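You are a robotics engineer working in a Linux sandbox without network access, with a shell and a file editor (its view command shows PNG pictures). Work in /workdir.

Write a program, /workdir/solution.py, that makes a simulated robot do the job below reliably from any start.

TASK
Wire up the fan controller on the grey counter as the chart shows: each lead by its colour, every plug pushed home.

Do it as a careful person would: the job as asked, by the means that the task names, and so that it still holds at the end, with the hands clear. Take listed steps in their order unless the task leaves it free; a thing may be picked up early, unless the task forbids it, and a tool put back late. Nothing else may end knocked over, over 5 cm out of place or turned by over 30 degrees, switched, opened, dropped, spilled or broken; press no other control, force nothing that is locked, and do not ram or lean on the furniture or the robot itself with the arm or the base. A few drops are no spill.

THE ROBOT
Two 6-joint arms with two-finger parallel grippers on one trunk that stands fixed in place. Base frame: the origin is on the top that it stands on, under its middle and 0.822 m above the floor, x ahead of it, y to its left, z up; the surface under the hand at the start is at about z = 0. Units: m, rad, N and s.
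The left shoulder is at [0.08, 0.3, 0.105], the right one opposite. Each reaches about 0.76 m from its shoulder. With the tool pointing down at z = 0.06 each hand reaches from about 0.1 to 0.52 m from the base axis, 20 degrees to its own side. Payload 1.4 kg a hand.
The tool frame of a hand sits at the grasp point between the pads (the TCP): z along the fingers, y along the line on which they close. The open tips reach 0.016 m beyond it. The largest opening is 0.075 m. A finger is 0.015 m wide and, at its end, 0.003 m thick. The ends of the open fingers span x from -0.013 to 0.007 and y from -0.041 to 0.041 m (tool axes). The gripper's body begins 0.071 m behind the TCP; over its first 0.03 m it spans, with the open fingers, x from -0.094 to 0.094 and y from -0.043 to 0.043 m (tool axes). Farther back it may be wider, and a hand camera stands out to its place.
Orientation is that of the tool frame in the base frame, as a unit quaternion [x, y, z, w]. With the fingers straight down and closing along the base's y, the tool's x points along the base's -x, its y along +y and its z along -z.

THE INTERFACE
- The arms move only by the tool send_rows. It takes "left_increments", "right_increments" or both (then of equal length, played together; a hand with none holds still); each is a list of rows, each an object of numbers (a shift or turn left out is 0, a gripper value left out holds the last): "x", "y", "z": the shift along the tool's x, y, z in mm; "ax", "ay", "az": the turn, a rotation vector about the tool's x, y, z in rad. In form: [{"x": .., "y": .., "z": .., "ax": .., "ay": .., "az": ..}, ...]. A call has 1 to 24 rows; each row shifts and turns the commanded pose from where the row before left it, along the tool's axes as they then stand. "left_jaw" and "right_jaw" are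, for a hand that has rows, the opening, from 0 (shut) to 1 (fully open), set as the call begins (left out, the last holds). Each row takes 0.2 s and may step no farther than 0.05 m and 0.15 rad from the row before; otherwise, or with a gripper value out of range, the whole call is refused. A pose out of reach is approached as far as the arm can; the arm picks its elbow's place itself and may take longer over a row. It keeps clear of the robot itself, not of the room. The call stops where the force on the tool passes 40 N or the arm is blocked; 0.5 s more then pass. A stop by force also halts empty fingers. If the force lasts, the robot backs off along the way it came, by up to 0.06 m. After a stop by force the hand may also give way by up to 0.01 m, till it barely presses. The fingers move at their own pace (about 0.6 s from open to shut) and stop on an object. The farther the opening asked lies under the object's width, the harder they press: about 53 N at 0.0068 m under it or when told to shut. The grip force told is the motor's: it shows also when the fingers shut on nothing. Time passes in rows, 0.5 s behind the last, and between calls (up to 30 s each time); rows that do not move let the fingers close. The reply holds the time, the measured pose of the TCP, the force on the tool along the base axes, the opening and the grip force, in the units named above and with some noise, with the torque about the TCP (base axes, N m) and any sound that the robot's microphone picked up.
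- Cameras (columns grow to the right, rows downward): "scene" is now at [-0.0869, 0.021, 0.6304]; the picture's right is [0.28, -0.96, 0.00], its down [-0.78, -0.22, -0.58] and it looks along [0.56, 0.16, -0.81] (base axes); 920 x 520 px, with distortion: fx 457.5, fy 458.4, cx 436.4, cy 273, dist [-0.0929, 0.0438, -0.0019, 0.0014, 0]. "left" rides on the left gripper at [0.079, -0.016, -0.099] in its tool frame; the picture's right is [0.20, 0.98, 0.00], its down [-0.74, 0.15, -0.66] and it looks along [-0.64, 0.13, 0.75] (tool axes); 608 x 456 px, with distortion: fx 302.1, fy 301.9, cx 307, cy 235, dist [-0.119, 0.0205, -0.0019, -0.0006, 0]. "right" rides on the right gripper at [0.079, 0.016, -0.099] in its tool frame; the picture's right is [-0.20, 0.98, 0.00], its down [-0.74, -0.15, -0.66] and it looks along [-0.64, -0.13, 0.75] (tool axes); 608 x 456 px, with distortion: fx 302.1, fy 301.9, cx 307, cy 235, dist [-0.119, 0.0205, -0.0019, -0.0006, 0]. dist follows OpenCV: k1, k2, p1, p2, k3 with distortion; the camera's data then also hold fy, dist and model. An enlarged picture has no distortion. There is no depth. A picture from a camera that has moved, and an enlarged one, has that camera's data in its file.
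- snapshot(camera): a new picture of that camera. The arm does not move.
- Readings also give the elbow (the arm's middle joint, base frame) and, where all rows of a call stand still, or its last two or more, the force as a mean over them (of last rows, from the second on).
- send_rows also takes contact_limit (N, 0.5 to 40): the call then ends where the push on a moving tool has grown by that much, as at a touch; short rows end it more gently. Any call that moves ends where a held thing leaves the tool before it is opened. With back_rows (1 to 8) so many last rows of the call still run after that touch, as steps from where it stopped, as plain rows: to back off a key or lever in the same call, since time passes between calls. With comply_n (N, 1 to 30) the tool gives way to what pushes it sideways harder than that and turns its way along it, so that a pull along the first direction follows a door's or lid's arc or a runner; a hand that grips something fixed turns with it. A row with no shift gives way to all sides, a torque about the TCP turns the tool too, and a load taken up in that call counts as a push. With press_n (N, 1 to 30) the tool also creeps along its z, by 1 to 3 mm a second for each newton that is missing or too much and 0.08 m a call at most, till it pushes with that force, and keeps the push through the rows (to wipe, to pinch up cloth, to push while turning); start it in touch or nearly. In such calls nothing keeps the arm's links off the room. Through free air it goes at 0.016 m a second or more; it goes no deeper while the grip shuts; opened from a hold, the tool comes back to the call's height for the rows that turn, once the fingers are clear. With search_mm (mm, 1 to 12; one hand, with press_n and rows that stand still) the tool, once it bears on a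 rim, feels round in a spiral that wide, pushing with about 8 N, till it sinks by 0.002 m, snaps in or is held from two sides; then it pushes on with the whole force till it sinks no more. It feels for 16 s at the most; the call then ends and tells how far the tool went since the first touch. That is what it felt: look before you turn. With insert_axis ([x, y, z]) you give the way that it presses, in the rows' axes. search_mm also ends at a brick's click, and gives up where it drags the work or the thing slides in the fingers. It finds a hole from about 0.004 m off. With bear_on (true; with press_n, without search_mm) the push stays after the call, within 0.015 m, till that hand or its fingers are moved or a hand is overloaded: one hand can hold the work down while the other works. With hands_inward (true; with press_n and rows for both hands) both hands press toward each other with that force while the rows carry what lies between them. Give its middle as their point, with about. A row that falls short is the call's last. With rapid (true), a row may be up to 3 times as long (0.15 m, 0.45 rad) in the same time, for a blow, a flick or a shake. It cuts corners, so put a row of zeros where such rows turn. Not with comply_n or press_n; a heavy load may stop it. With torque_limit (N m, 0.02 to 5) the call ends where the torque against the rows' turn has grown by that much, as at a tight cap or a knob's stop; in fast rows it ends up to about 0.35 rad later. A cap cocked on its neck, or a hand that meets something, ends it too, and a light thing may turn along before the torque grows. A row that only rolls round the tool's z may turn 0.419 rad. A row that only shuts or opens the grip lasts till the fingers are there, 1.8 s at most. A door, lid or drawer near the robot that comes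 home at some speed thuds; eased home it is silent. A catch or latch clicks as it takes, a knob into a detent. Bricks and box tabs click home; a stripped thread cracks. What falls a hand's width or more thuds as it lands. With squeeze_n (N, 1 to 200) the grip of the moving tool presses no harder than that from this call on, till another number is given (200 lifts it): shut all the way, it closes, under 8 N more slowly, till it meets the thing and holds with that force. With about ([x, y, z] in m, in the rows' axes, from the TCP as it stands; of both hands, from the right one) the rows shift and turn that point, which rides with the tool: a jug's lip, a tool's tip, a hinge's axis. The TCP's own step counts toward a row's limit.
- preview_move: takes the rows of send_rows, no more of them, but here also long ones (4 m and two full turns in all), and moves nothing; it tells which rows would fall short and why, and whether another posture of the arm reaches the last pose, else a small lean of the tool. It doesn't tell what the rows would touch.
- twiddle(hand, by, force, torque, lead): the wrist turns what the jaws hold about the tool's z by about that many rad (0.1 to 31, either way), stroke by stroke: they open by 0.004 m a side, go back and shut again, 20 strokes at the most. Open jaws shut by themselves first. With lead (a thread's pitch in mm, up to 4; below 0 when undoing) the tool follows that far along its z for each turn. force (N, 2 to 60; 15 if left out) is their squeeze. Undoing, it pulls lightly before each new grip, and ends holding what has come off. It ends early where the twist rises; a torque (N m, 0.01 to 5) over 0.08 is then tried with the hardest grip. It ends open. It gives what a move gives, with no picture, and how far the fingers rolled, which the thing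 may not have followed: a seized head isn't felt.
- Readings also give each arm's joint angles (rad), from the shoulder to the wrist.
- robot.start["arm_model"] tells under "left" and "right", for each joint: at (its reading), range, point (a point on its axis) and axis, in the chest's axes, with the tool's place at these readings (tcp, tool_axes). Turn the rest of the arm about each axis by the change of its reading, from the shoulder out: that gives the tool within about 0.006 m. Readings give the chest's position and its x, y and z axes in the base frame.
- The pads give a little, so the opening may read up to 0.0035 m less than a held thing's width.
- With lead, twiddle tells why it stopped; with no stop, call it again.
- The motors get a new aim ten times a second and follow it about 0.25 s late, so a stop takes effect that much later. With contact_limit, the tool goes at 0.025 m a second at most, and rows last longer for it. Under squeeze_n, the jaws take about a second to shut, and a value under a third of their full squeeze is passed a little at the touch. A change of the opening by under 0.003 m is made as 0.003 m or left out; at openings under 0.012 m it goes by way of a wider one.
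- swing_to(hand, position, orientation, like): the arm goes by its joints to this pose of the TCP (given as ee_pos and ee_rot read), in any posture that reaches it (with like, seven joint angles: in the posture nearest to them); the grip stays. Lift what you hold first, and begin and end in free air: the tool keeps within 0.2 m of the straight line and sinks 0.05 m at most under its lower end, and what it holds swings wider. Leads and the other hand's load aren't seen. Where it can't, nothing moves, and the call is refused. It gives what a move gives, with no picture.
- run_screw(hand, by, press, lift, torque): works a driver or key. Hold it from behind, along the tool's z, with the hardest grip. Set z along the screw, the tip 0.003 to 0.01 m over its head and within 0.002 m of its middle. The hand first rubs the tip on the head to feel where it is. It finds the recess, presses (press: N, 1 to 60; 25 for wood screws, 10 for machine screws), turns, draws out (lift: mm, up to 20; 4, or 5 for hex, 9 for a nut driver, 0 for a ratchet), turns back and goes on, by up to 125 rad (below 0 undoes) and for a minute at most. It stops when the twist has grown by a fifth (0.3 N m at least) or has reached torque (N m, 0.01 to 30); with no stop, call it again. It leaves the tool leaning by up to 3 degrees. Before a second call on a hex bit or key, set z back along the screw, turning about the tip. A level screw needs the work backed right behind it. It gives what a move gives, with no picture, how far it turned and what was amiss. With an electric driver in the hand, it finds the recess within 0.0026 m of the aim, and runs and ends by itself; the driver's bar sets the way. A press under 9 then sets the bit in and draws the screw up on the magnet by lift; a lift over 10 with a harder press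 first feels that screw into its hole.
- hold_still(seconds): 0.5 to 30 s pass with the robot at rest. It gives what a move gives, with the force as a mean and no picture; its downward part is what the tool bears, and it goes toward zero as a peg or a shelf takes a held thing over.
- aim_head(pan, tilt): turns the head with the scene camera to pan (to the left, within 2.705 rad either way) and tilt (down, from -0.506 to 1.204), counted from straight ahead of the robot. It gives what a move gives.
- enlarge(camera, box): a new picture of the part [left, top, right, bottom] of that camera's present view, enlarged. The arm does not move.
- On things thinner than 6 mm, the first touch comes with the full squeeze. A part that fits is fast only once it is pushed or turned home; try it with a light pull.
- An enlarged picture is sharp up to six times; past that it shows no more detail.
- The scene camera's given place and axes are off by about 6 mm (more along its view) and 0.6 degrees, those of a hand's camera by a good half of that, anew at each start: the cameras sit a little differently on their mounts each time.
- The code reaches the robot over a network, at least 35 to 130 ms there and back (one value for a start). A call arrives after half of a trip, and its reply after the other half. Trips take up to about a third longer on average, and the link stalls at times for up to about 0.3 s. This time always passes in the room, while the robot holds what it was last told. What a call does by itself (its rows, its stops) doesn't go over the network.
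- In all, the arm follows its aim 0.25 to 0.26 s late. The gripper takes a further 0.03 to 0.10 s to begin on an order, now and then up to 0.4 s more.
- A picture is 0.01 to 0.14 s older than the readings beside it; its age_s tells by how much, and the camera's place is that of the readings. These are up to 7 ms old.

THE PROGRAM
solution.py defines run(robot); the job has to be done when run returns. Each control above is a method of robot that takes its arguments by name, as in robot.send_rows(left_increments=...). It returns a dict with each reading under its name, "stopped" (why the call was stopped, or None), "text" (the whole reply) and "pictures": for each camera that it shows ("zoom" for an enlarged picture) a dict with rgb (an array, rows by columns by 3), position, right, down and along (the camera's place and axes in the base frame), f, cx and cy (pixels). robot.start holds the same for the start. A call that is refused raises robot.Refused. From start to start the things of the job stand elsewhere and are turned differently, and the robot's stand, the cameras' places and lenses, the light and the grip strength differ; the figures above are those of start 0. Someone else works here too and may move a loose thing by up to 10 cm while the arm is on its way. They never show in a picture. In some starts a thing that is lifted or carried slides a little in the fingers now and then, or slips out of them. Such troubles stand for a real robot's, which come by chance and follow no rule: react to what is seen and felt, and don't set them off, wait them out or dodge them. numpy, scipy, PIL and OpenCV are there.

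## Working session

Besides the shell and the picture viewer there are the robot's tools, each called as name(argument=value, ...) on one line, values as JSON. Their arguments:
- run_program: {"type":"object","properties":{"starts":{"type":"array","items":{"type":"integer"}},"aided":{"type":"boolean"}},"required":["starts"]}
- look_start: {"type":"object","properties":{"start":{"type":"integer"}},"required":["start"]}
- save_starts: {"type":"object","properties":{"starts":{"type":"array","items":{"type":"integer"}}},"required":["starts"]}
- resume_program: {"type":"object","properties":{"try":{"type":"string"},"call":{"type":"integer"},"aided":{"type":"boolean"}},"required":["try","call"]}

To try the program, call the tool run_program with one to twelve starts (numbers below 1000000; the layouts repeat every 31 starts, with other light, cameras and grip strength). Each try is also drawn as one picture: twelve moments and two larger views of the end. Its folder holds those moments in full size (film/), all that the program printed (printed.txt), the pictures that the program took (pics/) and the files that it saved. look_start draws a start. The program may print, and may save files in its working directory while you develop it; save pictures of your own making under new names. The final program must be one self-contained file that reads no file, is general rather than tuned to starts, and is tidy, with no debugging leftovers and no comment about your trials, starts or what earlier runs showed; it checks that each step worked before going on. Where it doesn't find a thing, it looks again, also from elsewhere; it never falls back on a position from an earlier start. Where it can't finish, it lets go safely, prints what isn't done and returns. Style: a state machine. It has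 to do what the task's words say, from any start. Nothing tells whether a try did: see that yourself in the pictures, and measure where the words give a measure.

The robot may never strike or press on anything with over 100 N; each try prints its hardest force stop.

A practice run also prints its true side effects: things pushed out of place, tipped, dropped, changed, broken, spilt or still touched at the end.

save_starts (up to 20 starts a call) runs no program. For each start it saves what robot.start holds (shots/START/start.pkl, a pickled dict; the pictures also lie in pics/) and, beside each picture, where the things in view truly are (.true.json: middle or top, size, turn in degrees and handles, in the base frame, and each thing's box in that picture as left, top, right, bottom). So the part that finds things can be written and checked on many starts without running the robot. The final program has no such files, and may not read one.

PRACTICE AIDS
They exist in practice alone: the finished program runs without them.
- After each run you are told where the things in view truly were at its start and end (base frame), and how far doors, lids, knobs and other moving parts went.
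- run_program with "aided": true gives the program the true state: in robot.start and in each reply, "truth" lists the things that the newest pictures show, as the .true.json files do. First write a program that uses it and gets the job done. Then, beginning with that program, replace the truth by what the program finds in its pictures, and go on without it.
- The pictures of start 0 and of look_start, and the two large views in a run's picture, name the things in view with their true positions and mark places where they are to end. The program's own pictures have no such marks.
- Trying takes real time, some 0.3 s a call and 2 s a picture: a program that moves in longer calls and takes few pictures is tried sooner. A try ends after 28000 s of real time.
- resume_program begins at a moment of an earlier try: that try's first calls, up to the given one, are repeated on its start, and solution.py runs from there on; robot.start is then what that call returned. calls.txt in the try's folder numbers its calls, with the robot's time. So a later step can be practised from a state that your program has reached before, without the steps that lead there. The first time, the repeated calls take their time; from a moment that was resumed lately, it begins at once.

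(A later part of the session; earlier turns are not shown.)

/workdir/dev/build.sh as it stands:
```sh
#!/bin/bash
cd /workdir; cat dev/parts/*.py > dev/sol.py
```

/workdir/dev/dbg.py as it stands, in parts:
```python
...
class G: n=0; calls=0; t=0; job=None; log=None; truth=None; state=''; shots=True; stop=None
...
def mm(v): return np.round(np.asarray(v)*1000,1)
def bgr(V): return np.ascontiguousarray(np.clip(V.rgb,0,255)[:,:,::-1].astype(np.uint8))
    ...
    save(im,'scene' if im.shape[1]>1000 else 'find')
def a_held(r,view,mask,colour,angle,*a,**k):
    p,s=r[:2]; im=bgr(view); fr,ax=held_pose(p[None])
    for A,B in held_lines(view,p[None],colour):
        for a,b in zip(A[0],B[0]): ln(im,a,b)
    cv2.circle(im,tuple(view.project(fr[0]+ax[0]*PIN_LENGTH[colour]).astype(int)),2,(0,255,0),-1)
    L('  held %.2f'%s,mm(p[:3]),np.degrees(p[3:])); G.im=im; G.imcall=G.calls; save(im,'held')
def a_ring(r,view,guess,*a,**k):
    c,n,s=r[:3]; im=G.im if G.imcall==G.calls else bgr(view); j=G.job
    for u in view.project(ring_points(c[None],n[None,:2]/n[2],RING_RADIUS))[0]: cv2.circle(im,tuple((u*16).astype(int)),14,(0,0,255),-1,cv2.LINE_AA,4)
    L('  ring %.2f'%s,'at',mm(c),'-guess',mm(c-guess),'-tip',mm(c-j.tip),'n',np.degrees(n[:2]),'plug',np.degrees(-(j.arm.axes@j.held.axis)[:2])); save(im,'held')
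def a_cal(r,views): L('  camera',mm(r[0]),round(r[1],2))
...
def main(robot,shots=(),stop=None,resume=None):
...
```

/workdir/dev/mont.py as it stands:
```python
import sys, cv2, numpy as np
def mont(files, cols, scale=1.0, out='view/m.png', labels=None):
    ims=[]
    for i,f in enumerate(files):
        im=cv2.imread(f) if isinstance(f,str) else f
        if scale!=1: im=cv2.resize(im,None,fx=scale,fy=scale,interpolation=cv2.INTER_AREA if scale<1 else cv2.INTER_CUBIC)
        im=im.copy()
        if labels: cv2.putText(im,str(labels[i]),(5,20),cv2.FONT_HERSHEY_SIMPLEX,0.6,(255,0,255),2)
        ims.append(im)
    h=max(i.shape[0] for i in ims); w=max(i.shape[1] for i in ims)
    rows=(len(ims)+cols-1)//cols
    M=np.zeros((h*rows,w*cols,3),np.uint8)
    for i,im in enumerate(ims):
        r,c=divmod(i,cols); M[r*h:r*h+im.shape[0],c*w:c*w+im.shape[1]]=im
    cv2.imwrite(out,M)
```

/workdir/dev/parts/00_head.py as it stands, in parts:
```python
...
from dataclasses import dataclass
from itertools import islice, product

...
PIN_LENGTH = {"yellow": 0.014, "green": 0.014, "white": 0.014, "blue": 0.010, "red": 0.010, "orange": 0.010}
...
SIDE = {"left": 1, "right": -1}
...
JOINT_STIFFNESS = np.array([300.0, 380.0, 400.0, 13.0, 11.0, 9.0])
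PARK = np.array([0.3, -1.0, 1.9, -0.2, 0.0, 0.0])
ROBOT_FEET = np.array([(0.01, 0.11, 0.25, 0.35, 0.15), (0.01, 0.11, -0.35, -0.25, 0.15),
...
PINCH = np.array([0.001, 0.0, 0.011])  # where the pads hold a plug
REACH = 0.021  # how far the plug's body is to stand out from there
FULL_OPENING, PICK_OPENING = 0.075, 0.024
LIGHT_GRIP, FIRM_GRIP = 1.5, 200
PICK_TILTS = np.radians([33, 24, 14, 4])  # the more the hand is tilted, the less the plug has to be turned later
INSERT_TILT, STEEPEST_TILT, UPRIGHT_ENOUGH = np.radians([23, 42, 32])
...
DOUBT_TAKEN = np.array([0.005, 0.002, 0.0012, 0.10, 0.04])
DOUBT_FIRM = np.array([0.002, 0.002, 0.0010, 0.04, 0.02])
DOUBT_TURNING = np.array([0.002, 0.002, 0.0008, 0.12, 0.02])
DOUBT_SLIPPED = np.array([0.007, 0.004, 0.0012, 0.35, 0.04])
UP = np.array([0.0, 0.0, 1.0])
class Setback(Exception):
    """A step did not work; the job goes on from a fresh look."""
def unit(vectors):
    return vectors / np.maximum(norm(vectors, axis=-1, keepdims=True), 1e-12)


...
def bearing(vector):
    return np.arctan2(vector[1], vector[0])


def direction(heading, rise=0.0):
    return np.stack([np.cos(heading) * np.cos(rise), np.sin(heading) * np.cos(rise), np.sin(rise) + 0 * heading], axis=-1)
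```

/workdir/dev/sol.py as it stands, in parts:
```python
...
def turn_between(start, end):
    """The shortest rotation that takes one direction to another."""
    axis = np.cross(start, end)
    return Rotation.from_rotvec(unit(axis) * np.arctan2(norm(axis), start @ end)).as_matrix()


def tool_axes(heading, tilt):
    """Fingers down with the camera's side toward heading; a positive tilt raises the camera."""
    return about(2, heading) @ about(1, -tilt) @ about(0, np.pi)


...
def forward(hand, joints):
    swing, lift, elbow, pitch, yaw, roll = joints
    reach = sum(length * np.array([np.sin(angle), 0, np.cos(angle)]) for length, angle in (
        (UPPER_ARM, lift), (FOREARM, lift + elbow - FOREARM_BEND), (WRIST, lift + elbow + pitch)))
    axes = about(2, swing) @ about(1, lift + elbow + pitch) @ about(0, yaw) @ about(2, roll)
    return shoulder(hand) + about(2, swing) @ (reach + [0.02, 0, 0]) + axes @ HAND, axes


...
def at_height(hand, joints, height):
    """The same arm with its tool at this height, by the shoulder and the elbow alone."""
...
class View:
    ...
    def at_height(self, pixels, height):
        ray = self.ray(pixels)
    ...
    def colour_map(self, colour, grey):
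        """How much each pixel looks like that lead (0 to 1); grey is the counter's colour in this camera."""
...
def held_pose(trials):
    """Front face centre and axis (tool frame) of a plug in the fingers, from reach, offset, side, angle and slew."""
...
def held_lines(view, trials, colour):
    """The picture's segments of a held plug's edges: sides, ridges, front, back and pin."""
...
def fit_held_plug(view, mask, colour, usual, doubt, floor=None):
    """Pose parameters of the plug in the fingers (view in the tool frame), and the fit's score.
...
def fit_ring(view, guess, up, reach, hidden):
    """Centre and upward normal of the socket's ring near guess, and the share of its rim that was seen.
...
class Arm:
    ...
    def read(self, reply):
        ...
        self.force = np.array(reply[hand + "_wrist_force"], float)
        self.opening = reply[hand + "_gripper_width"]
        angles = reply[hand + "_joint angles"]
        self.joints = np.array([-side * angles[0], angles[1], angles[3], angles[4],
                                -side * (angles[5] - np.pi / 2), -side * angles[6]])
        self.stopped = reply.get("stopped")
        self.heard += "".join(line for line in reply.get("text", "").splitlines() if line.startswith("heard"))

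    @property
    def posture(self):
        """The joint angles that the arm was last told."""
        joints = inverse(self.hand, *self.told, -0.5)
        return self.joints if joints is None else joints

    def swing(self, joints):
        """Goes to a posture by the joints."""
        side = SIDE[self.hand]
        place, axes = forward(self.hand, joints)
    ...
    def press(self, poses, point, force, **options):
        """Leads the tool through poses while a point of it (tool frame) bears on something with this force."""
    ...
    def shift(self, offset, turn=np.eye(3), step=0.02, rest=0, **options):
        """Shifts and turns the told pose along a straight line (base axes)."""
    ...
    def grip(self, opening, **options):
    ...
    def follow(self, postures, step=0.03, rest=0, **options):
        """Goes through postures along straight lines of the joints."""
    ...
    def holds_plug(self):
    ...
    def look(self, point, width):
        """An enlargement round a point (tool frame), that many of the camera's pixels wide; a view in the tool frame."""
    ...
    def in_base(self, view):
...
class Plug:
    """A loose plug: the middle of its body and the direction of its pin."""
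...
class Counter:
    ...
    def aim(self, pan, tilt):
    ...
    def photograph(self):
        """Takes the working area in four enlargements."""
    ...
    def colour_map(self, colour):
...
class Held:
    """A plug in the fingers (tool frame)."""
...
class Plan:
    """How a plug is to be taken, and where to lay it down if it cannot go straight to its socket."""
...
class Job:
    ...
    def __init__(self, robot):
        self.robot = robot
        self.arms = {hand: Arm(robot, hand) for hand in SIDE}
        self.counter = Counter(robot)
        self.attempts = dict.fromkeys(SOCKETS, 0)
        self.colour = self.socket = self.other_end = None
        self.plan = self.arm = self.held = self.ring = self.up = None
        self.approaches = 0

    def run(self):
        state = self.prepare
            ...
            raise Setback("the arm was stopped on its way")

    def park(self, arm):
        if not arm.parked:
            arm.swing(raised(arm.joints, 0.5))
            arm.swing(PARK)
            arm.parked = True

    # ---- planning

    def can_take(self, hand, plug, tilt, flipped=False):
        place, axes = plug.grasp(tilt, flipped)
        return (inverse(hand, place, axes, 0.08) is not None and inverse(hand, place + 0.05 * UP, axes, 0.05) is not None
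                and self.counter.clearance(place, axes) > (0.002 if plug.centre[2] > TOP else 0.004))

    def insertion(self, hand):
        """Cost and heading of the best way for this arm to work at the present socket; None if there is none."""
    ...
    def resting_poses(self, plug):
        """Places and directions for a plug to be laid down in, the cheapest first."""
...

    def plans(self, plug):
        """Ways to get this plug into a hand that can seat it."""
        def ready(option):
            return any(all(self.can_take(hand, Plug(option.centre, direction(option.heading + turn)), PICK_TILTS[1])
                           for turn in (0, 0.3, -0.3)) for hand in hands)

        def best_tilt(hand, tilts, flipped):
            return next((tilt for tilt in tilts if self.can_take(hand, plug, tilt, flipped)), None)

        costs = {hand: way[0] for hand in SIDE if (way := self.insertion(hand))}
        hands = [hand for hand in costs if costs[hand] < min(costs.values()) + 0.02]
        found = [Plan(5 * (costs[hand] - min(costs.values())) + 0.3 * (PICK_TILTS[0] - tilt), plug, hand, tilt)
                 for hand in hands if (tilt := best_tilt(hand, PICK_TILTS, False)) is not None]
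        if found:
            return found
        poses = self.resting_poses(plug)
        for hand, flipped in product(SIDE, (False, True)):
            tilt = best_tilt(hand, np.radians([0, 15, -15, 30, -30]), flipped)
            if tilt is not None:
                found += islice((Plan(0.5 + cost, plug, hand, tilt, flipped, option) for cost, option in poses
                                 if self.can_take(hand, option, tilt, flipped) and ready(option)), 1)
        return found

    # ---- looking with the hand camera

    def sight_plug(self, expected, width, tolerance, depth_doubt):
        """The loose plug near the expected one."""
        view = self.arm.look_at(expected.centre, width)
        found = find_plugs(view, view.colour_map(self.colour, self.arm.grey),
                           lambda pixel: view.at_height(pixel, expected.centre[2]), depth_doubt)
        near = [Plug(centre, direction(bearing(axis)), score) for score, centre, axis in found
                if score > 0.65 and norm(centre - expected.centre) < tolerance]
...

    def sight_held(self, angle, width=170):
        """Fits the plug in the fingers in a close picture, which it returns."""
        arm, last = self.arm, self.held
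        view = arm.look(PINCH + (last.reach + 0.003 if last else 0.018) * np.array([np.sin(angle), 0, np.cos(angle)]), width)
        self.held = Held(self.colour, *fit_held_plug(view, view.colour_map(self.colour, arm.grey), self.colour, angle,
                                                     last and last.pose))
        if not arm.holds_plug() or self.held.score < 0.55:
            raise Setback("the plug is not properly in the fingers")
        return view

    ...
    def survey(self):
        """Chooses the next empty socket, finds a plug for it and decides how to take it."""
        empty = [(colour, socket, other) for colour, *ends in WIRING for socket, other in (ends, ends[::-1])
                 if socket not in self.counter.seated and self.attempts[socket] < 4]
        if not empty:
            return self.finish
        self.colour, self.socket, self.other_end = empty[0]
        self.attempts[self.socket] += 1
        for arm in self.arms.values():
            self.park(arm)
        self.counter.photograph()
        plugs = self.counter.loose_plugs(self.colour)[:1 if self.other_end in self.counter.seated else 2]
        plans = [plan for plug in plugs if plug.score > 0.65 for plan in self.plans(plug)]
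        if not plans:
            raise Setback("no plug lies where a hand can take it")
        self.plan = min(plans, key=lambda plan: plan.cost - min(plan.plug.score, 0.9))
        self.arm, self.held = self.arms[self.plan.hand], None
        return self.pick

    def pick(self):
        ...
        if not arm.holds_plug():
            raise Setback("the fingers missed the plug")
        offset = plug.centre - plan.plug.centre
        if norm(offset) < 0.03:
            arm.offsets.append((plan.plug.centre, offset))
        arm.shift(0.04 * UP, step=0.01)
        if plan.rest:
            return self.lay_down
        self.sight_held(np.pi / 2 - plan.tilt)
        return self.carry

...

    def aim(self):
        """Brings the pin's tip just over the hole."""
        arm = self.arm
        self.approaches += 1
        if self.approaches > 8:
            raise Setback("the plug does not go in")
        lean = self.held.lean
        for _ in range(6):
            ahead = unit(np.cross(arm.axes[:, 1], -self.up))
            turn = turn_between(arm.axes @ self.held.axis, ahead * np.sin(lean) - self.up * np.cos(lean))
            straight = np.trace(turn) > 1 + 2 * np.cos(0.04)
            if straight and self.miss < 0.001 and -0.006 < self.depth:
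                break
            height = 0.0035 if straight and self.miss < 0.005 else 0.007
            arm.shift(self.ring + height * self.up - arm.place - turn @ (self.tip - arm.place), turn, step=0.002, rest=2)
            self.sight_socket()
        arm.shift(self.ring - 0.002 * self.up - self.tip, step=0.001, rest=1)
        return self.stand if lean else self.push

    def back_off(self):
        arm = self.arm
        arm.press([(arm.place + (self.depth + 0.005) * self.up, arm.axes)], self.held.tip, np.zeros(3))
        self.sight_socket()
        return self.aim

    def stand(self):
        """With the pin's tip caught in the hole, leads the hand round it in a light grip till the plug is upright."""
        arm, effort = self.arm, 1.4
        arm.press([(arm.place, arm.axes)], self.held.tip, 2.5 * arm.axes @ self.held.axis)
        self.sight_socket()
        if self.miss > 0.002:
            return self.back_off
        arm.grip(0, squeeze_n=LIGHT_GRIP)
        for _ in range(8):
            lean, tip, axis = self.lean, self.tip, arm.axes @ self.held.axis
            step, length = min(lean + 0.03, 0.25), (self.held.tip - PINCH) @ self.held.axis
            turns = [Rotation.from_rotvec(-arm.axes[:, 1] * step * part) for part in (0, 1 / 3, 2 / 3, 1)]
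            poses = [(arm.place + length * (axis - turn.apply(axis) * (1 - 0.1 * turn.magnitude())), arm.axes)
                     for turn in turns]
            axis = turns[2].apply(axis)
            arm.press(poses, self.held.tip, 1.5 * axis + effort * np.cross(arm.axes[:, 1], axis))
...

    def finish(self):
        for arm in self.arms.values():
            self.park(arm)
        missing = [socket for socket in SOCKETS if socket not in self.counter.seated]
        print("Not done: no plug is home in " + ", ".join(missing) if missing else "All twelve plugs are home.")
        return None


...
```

```bash
cd /workdir && python - <<'E'
p='dev/parts/50_job.py'; s=open(p).read()
def sub(a,b,new):
    global s
    i=s.index(a); j=s.index(b,i) if b else len(s)
    s=s[:i]+new+s[j:]
sub('    def park(self, arm):','    # ---- planning','''    def park(self, arm):
        """Takes an arm out of the scene camera's sight."""
        for height in (0.2, 0.3):
            if not arm.parked:
                if arm.place[2] < height:
                    arm.follow([arm.posture, at_height(arm.hand, arm.posture, height)])
                try:
                    arm.swing(PARK)
                    arm.parked = True
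                except self.robot.Refused:
                    arm.follow([arm.posture, READY])

''')
sub('    def plans(self, plug):','    # ---- looking with the hand camera','''    def lay_plan(self, plug, hand, tilt, flipped, poses):
        """The cheapest way for this hand to lay a plug where it can be taken for seating; None if there is none."""
        def ready(option):
            return any(all(self.can_take(other, Plug(option.centre, direction(option.heading + turn)), PICK_TILTS[1])
                           for turn in (0, 0.3, -0.3)) for other in self.seating_hands)

        return next((Plan(0.5 + cost, plug, hand, tilt, flipped, option) for cost, option in poses
                     if self.can_take(hand, option, tilt, flipped) and ready(option)), None)

    def plans(self, plug):
        """Ways to get this plug into a hand that can seat it."""
        def best_tilt(hand, tilts, flipped):
            return next((tilt for tilt in tilts if self.can_take(hand, plug, tilt, flipped)), None)

        tilts = PICK_TILTS[:2 + self.attempts[self.socket] // 3]
        found = [Plan(cost + 0.3 * (PICK_TILTS[0] - tilt), plug, hand, tilt)
                 for hand, cost in self.seating_hands.items() if (tilt := best_tilt(hand, tilts, False)) is not None]
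        if not found:
            poses = self.resting_poses(plug)
            found = [self.lay_plan(plug, hand, tilt, flipped, poses) for hand, flipped in product(SIDE, (False, True))
                     if (tilt := best_tilt(hand, np.radians([0, 15, -15, 30, -30]), flipped)) is not None]
        return [plan for plan in found if plan]

''')
sub('    def sight_held(self','    @property\n    def tip','''    def sight_held(self, usual, doubt, width=170, floor=None):
        """Fits the plug in the fingers in a close picture, which it returns."""
        arm = self.arm
        if not arm.holds_plug():
            raise Setback("the plug has left the fingers")
        view = arm.look(held_pose(usual[None] + [0.003, 0, 0, 0, 0, 0])[0][0], width)
        mask = view.colour_map(self.colour, arm.grey)
        fit = fit_held_plug(view, mask, self.colour, usual, doubt, floor)
        if fit[1] < 0.7:
            other = fit_held_plug(view, mask, self.colour, usual, DOUBT_SLIPPED)
            fit = other if other[1] > fit[1] + 0.15 else fit
        self.held = Held(self.colour, *fit)
        if self.held.score < 0.5:
            raise Setback("the plug is not properly in the fingers")
        return view

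    def sight_socket(self, reach=0.005, width=170, turning=False):
        """Fits the held plug and the socket's ring in one picture."""
        arm, usual = self.arm, self.held.pose.copy()
        if turning:
            hole = (self.ring - arm.place) @ arm.axes
            usual[3] = np.arctan2(*(hole - PINCH)[[0, 2]]) - usual[1] / norm(hole - PINCH)
            view = self.sight_held(usual, DOUBT_TURNING, width, (hole - 0.0005 * self.up @ arm.axes, self.up @ arm.axes))
        else:
            view = self.sight_held(usual, DOUBT_FIRM, width)
        hidden = np.zeros(view.rgb.shape[:2], np.uint8)
        corners = [ends[0] for line in held_lines(view, self.held.pose[None], self.colour)[:4] for ends in line]
        cv2.fillConvexPoly(hidden, cv2.convexHull(np.vstack(corners).astype(np.int32)), 1)
        self.ring, self.up, score = fit_ring(arm.in_base(view), self.ring, self.up, reach,
                                             cv2.dilate(hidden, np.ones((7, 7))) > 0)
        if score < 0.4:
            raise Setback("the socket is not seen under the plug")

''')
s=s.replace("self.attempts[socket] < 4]","self.attempts[socket] < 8]")
s=s.replace('''        self.counter.photograph()
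        plugs =''','''        costs = {hand: way[0] for hand in SIDE if (way := self.insertion(hand))}
        self.seating_hands = {hand: 5 * extra for hand in costs if (extra := costs[hand] - min(costs.values())) < 0.02}
        self.counter.photograph()
        plugs =''')
s=s.replace("        self.approaches = 0\n\n    def run","        self.seating_hands, self.approaches = {}, 0\n\n    def run")
s=s.replace("self.sight_held(np.pi / 2 - plan.tilt)","self.sight_held(np.array([REACH - 0.002, -0.002, 0, np.pi / 2 - plan.tilt, 0, 0]), DOUBT_TAKEN)")
sub('    def aim(self):','    def finish(self):','''    def aim(self):
        """Brings the pin's tip over the hole and lowers it till it bears there."""
        arm = self.arm
        self.approaches += 1
        if self.approaches > 8:
            raise Setback("the plug does not go in")
        lean = self.held.lean
        for count in range(7):
            ahead = unit(np.cross(arm.axes[:, 1], -self.up))
            turn = turn_between(arm.axes @ self.held.axis, ahead * np.sin(lean) - self.up * np.cos(lean))
            straight = np.trace(turn) > 1 + 2 * np.cos(0.04 + 0.015 * count)
            if straight and self.miss < 0.0008 + 0.0001 * count and -0.006 < self.depth < -0.001:
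                break
            turn, height = (np.eye(3), 0.0035 if self.miss < 0.005 else 0.006) if straight else (turn, 0.007)
            arm.shift(self.ring + height * self.up - arm.place - turn @ (self.tip - arm.place), turn, step=0.002, rest=2)
            self.sight_socket()
        resting = arm.force
        arm.shift(self.ring - 0.002 * self.up - self.tip, step=0.001, rest=1)
        for _ in range(4):
            if (arm.force - resting) @ self.up < 1.5:
                arm.shift(-0.001 * self.up, rest=1)
        self.sight_socket()
        if self.miss > 0.002 or self.depth < -0.001:
            return self.back_off
        return self.stand if lean else self.push

    def back_off(self):
        arm = self.arm
        for _ in range(3):
            arm.press([(arm.place + (self.depth + 0.005) * self.up, arm.axes)], self.held.tip, 2 * self.up)
            self.sight_socket()
            if self.depth < -0.002:
                break
        return self.aim

    def stand(self):
        """With the pin's tip caught in the hole, leads the hand round it in a light grip till the plug is upright."""
        arm, effort = self.arm, 1.4
        arm.grip(0, squeeze_n=LIGHT_GRIP)
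        for _ in range(8):
            lean, axis = self.lean, arm.axes @ self.held.axis
            step, length = min(lean + 0.03, 0.25), (self.held.tip - PINCH) @ self.held.axis
            turns = [Rotation.from_rotvec(-arm.axes[:, 1] * step * part) for part in (0, 1 / 3, 2 / 3, 1)]
            poses = [(arm.place + length * (axis - turn.apply(axis) * (1 - 0.1 * turn.magnitude())), arm.axes)
                     for turn in turns]
            axis = turns[2].apply(axis)
            arm.press(poses, self.held.tip, 1.5 * axis + effort * np.cross(arm.axes[:, 1], axis))
            self.sight_socket(turning=True)
            if self.lean < 0.05 or self.miss > 0.003 or self.held.reach < 0.013:
                break
            effort += 0.5 * (lean - self.lean < 0.6 * step)
        arm.press([(arm.place, arm.axes)], self.held.tip, -1.5 * self.up)
        arm.grip(0, squeeze_n=FIRM_GRIP)
        self.sight_socket()
        upright = abs(self.lean) < 0.1 and self.held.angle < UPRIGHT_ENOUGH + 0.05
        return self.push if upright and self.miss < 0.002 else self.back_off

    def push(self):
        """Pushes the plug home, harder only once its pin is seen to have entered."""
        arm = self.arm
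        arm.heard = ""
        for force in (4, 8):
            arm.press([(arm.place - 0.001 * self.up, arm.axes)], self.held.tip, -force * self.up)
        self.sight_socket()
        if abs(self.lean) > 0.12 or self.miss > 0.002 or self.depth < 0.0015:
            return self.back_off
        for force in range(12, 31, 3):
            arm.press([(arm.place - 0.001 * self.up, arm.axes)], self.held.tip, -force * self.up)
            if arm.stopped or "snap" in arm.heard and arm.force @ self.up > 14:
                break
        self.sight_socket(0.008)
        if self.depth < PIN_LENGTH[self.colour] - 0.002:
            return self.back_off
        self.counter.seated[self.socket] = self.colour
        return self.release

    def release(self):
        arm = self.arm
        arm.press([(arm.place, arm.axes)], self.held.tip, -1.0 * self.up)
        arm.grip(PICK_OPENING)
        arm.shift(-0.08 * arm.axes[:, 2], step=0.01, contact_limit=5)
        return self.survey

    def recover(self):
        """Lifts the hand clear; a plug that it still holds goes back on the open counter."""
        arm, plan = self.arm, self.plan
        if not arm or arm.parked:
            return self.survey
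        if arm.holds_plug() and not plan.rest:
            arm.grip(0, squeeze_n=FIRM_GRIP)
            arm.shift(0.04 * UP, step=0.005)
            here = Plug(arm.place * [1, 1, 0], direction(bearing(-arm.axes[:, 0] * -1)))
            self.plan = self.lay_plan(here, arm.hand, PICK_TILTS[0], False, self.resting_poses(here))
            if self.plan:
                return self.lay_down
        arm.grip(PICK_OPENING, squeeze_n=FIRM_GRIP)
        arm.shift(0.04 * UP, step=0.01)
        return self.survey

''')
s=s.replace("bearing(-arm.axes[:, 0] * -1)","bearing(arm.axes[:, 0])")
open(p,'w').write(s)
p='dev/parts/00_head.py'; s=open(p).read()
s=s.replace("PARK = np.array([0.3, -1.0, 1.9, -0.2, 0.0, 0.0])","PARK, READY = np.array([[0.3, -1.0, 1.9, -0.2, 0.0, 0.0], [0.0, 0.2, 1.4, 1.0, 0.0, 0.0]])")
s=s.replace("from itertools import islice, product","from itertools import product")
open(p,'w').write(s)
p='dev/dbg.py'; s=open(p).read()
s=s.replace('''def a_held(r,view,mask,colour,angle,*a,**k):
    p,s=r[:2];''','''def dump(tag,view,*a):
    os.makedirs('fits',exist_ok=True); pickle.dump((cv2.imencode('.jpg',bgr(view),[1,96])[1],view.origin,view.axes,view.focal,view.centre,G.job.arm.grey,G.job.colour,a),open('fits/%04d_%s.pkl'%(G.calls,tag),'wb'))
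def a_held(r,view,mask,colour,*a,**k):
    dump('held',view,a,r); p,s=r[:2];''')
s=s.replace('''    c,n,s=r[:3];''','''    dump('ring',view,(guess,*a[:2]),r); c,n,s=r[:3];''')
s=s.replace("'-tip',mm(c-j.tip),","'-tip',mm(c-j.tip),'F',j.arm.force,")
open(p,'w').write(s)
E
sh dev/build.sh; python -c "
import sys; sys.path.insert(0,'dev')
from sol import *
print(forward('left',READY), tool_axes(0.5,0.3)[:,0])"
cat > solution.py <<'E'
import sys; sys.path.insert(0,'/workdir/dev')
import dbg
def run(robot): dbg.main(robot,shots=('carry','release','lay_down'),stop=lambda j:len(j.counter.seated)>=6 or sum(j.attempts.values())>=10,resume='/workdir/runs/027_start0/st/88.pkl')
E
sed -n 85,92p runs/027_start0/calls.txt
```

```text
(array([0.46506754, 0.3       , 0.18824619]), array([[-0.85688875,  0.        ,  0.51550137],
       [ 0.        ,  1.        ,  0.        ],
       [-0.51550137,  0.        , -0.85688875]])) [0.83838664 0.45801271 0.29552021]
85 87.1 s send_rows
86 88.8 s send_rows
87 92.6 s send_rows
88 92.7 s snapshot
89 93.8 s swing_to
90 96.1 s swing_to
91 96.1 s enlarge
92 96.2 s enlarge
```

```bash
cd /workdir && sed -i 's/\[0.0, 0.2, 1.4, 1.0, 0.0, 0.0\]/[0.0, -0.3, 1.6, 1.2, 0.0, 0.0]/' dev/parts/00_head.py && sh dev/build.sh; python -c "
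import sys; sys.path.insert(0,'dev')
from sol import *
print(forward('left',READY))"
```

```text
(array([0.33033672, 0.3       , 0.26196113]), array([[-0.80114362,  0.        ,  0.59847214],
       [ 0.        ,  1.        ,  0.        ],
       [-0.59847214,  0.        , -0.80114362]]))
```

resume_program(try="027_start0", call=88)

```text
start 0: the program ran to its end; ended at 453 s after 334 calls; force stops 5, the hardest at 53 N; side effects: blue lead a is still touched; picture: runs/028_start0/film.png
truly, at the start (base frame, m): yellow lead middle [0.345, 0.491, 0.002]; yellow plug middle [0.366, 0.359, 0.006], turned -162.0 degrees; yellow plug middle [0.408, 0.373, 0.006], turned 18.0 degrees; green lead middle [0.235, -0.189, 0.002]; green plug middle [0.204, -0.059, 0.006], turned -176.0 degrees; green plug middle [0.248, -0.056, 0.006], turned 4.0 degrees; white lead middle [0.417, -0.247, 0.002]; white plug middle [0.403, -0.115, 0.006], turned 176.0 degrees; white plug middle [0.447, -0.118, 0.006], turned -4.0 degrees; blue lead middle [0.207, 0.465, 0.002]; blue plug middle [0.186, 0.335, 0.006], turned -180.0 degrees; blue plug middle [0.23, 0.336, 0.006], turned -180.0 degrees; red lead middle [0.262, 0.169, 0.002]; red plug middle [0.234, 0.041, 0.006], turned 178.0 degrees; red plug middle [0.278, 0.039, 0.006], turned 143.0 degrees; orange lead middle [0.355, -0.226, 0.002]
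truly, at the end (base frame, m): yellow lead middle [0.345, 0.491, 0.002]; yellow plug middle [0.366, 0.359, 0.006], turned -162.0 degrees; yellow plug middle [0.408, 0.373, 0.006], turned 18.0 degrees; green lead middle [0.235, -0.189, 0.002]; green plug middle [0.204, -0.059, 0.006], turned -176.0 degrees; green plug middle [0.248, -0.056, 0.006], turned 4.0 degrees; white lead middle [0.417, -0.247, 0.002]; white plug middle [0.403, -0.115, 0.006], turned 176.0 degrees; white plug middle [0.447, -0.118, 0.006], turned -4.0 degrees; blue lead middle [0.461, 0.097, 0.048]; blue plug middle [0.533, 0.065, 0.046], turned -77.0 degrees; blue plug middle [0.337, 0.08, 0.055], turned 123.0 degrees; red lead middle [0.262, 0.169, 0.002]; red plug middle [0.234, 0.041, 0.006], turned 177.0 degrees; red plug middle [0.278, 0.039, 0.006], turned 143.0 degrees; orange lead middle [0.355, -0.226, 0.002]
blue lead, blower FAN: the fingers missed the plug
blue lead, blower FAN: the fingers missed the plug
blue lead, blower FAN: the plug is not properly in the fingers
blue lead, blower FAN: the plug is not properly in the fingers
blue lead, blower FAN: row 1 steps farther than a row can; nothing moved
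blue lead, blower FAN: row 1 steps farther than a row can; nothing moved
blue lead, blower FAN: row 1 steps farther than a row can; nothing moved
blue lead, blower FAN: row 1 steps farther than a row can; nothing moved
blue lead, blower FAN: row 1 steps farther than a row can; nothing moved
white lead, controller ALARM: row 1 steps farther than a row can; nothing moved
dev stop
calls 408 time 453.1
```

```bash
cd /workdir && cat > dev/l.sh <<'E'
#!/bin/sh
# usage: l.sh RUN from to [m]   (m: with move lines)
R=$(ls -d /workdir/runs/$1* | tail -1)
if [ "$4" = m ]; then awk -v a=$2 -v b=$3 '$1>=a && $1<=b' $R/log.txt | cut -c1-${W:-170}
elif [ "$4" = s ]; then awk -v a=$2 -v b=$3 '$1>=a && $1<=b' $R/log.txt | grep -E "==|!!|stopped" | cut -c1-${W:-150}
else awk -v a=$2 -v b=$3 '$1>=a && $1<=b' $R/log.txt | grep -v "^.\{15\}     \." | cut -c1-${W:-170}; fi
E
chmod +x dev/l.sh; dev/l.sh 028 0 330 s; python dev/w.py 028 3 640 after scene
```

```text
  88    0   70 == survey blue controller FAN 
  96   98   75 == pick blue blower FAN left tilt 0 flip 0 (array([175., 150.,   6.]), 150)
 116  116   82 !! Setback the fingers missed the plug
 116  116   82 == recover blue blower FAN left
 118  120   84 == survey blue blower FAN left
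 125  124   88 == pick blue blower FAN left tilt 0 flip 0 (array([175., 150.,   6.]), 165)
 143  142   96 !! Setback the fingers missed the plug
 143  142   96 == recover blue blower FAN left
 145  145   97 == survey blue blower FAN left
 151  148  100 == pick blue blower FAN left tilt 14 flip 0 
 160  159  104      . send_ l 10 {'contact_limit': 3.0} p [223.5 306.1  16.5] F [-1.5  0.6  1.5] w 24.0 ['stopped in row 8 (left hand): the force on t
 164  162  107 == carry blue blower FAN left
 169  170  117 == aim blue blower FAN left
 176  178  124 == stand blue blower FAN left
 186  190  134 == back_off blue blower FAN left
 188  192  136 == aim blue blower FAN left
 204  210  155 == stand blue blower FAN left
 210  218  161 == back_off blue blower FAN left
 212  220  163 == aim blue blower FAN left
 228  238  181 == stand blue blower FAN left
 236  247  190 == back_off blue blower FAN left
 238  249  193 !! Setback the plug is not properly in the fingers
 238  249  193 == recover blue blower FAN left
 240  254  196 == lay_down blue blower FAN left
 243  261  203      . send_ l 14 {'contact_limit': 3.0} p [163.4  72.5  31.7] F [-0.6  0.2  0.9] w 10.0 ['stopped in row 5 (left hand): the force on t
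 246  264  206 == survey blue blower FAN left
 254  270  211 == pick blue blower FAN left tilt 24 flip 0 
 263  283  216      . send_ l 10 {'contact_limit': 3.0} p [188.6  69.   19.4] F [-0.8  1.3  0.7] w 24.0 ['stopped in row 8 (left hand): the force on t
 267  287  218 == carry blue blower FAN left
 272  294  227 == aim blue blower FAN left
 274  298  230 !! Setback the plug is not properly in the fingers
 274  298  230 == recover blue blower FAN left
 276  302  232 == lay_down blue blower FAN left
 279  309  238      . send_ l 14 {'contact_limit': 3.0} p [163.   47.   24.6] F [-0.7  0.3  0.4] w 10.6 ['stopped in row 7 (left hand): the force on t
 282  313  242 == survey blue blower FAN left
 290  319  246 == pick blue blower FAN left tilt 14 flip 0 
 298  331  250      . send_ l 10 {'contact_limit': 3.0} p [168.3  48.7  22. ] F [ 0.1  1.7 -0.3] w 24.5 ['stopped in row 7 (left hand): the force on t
 302  334  253 == carry blue blower FAN left
 307  342  261 == aim blue blower FAN left
 323  359  277 == stand blue blower FAN left
/workdir/runs/028_start0 11
```

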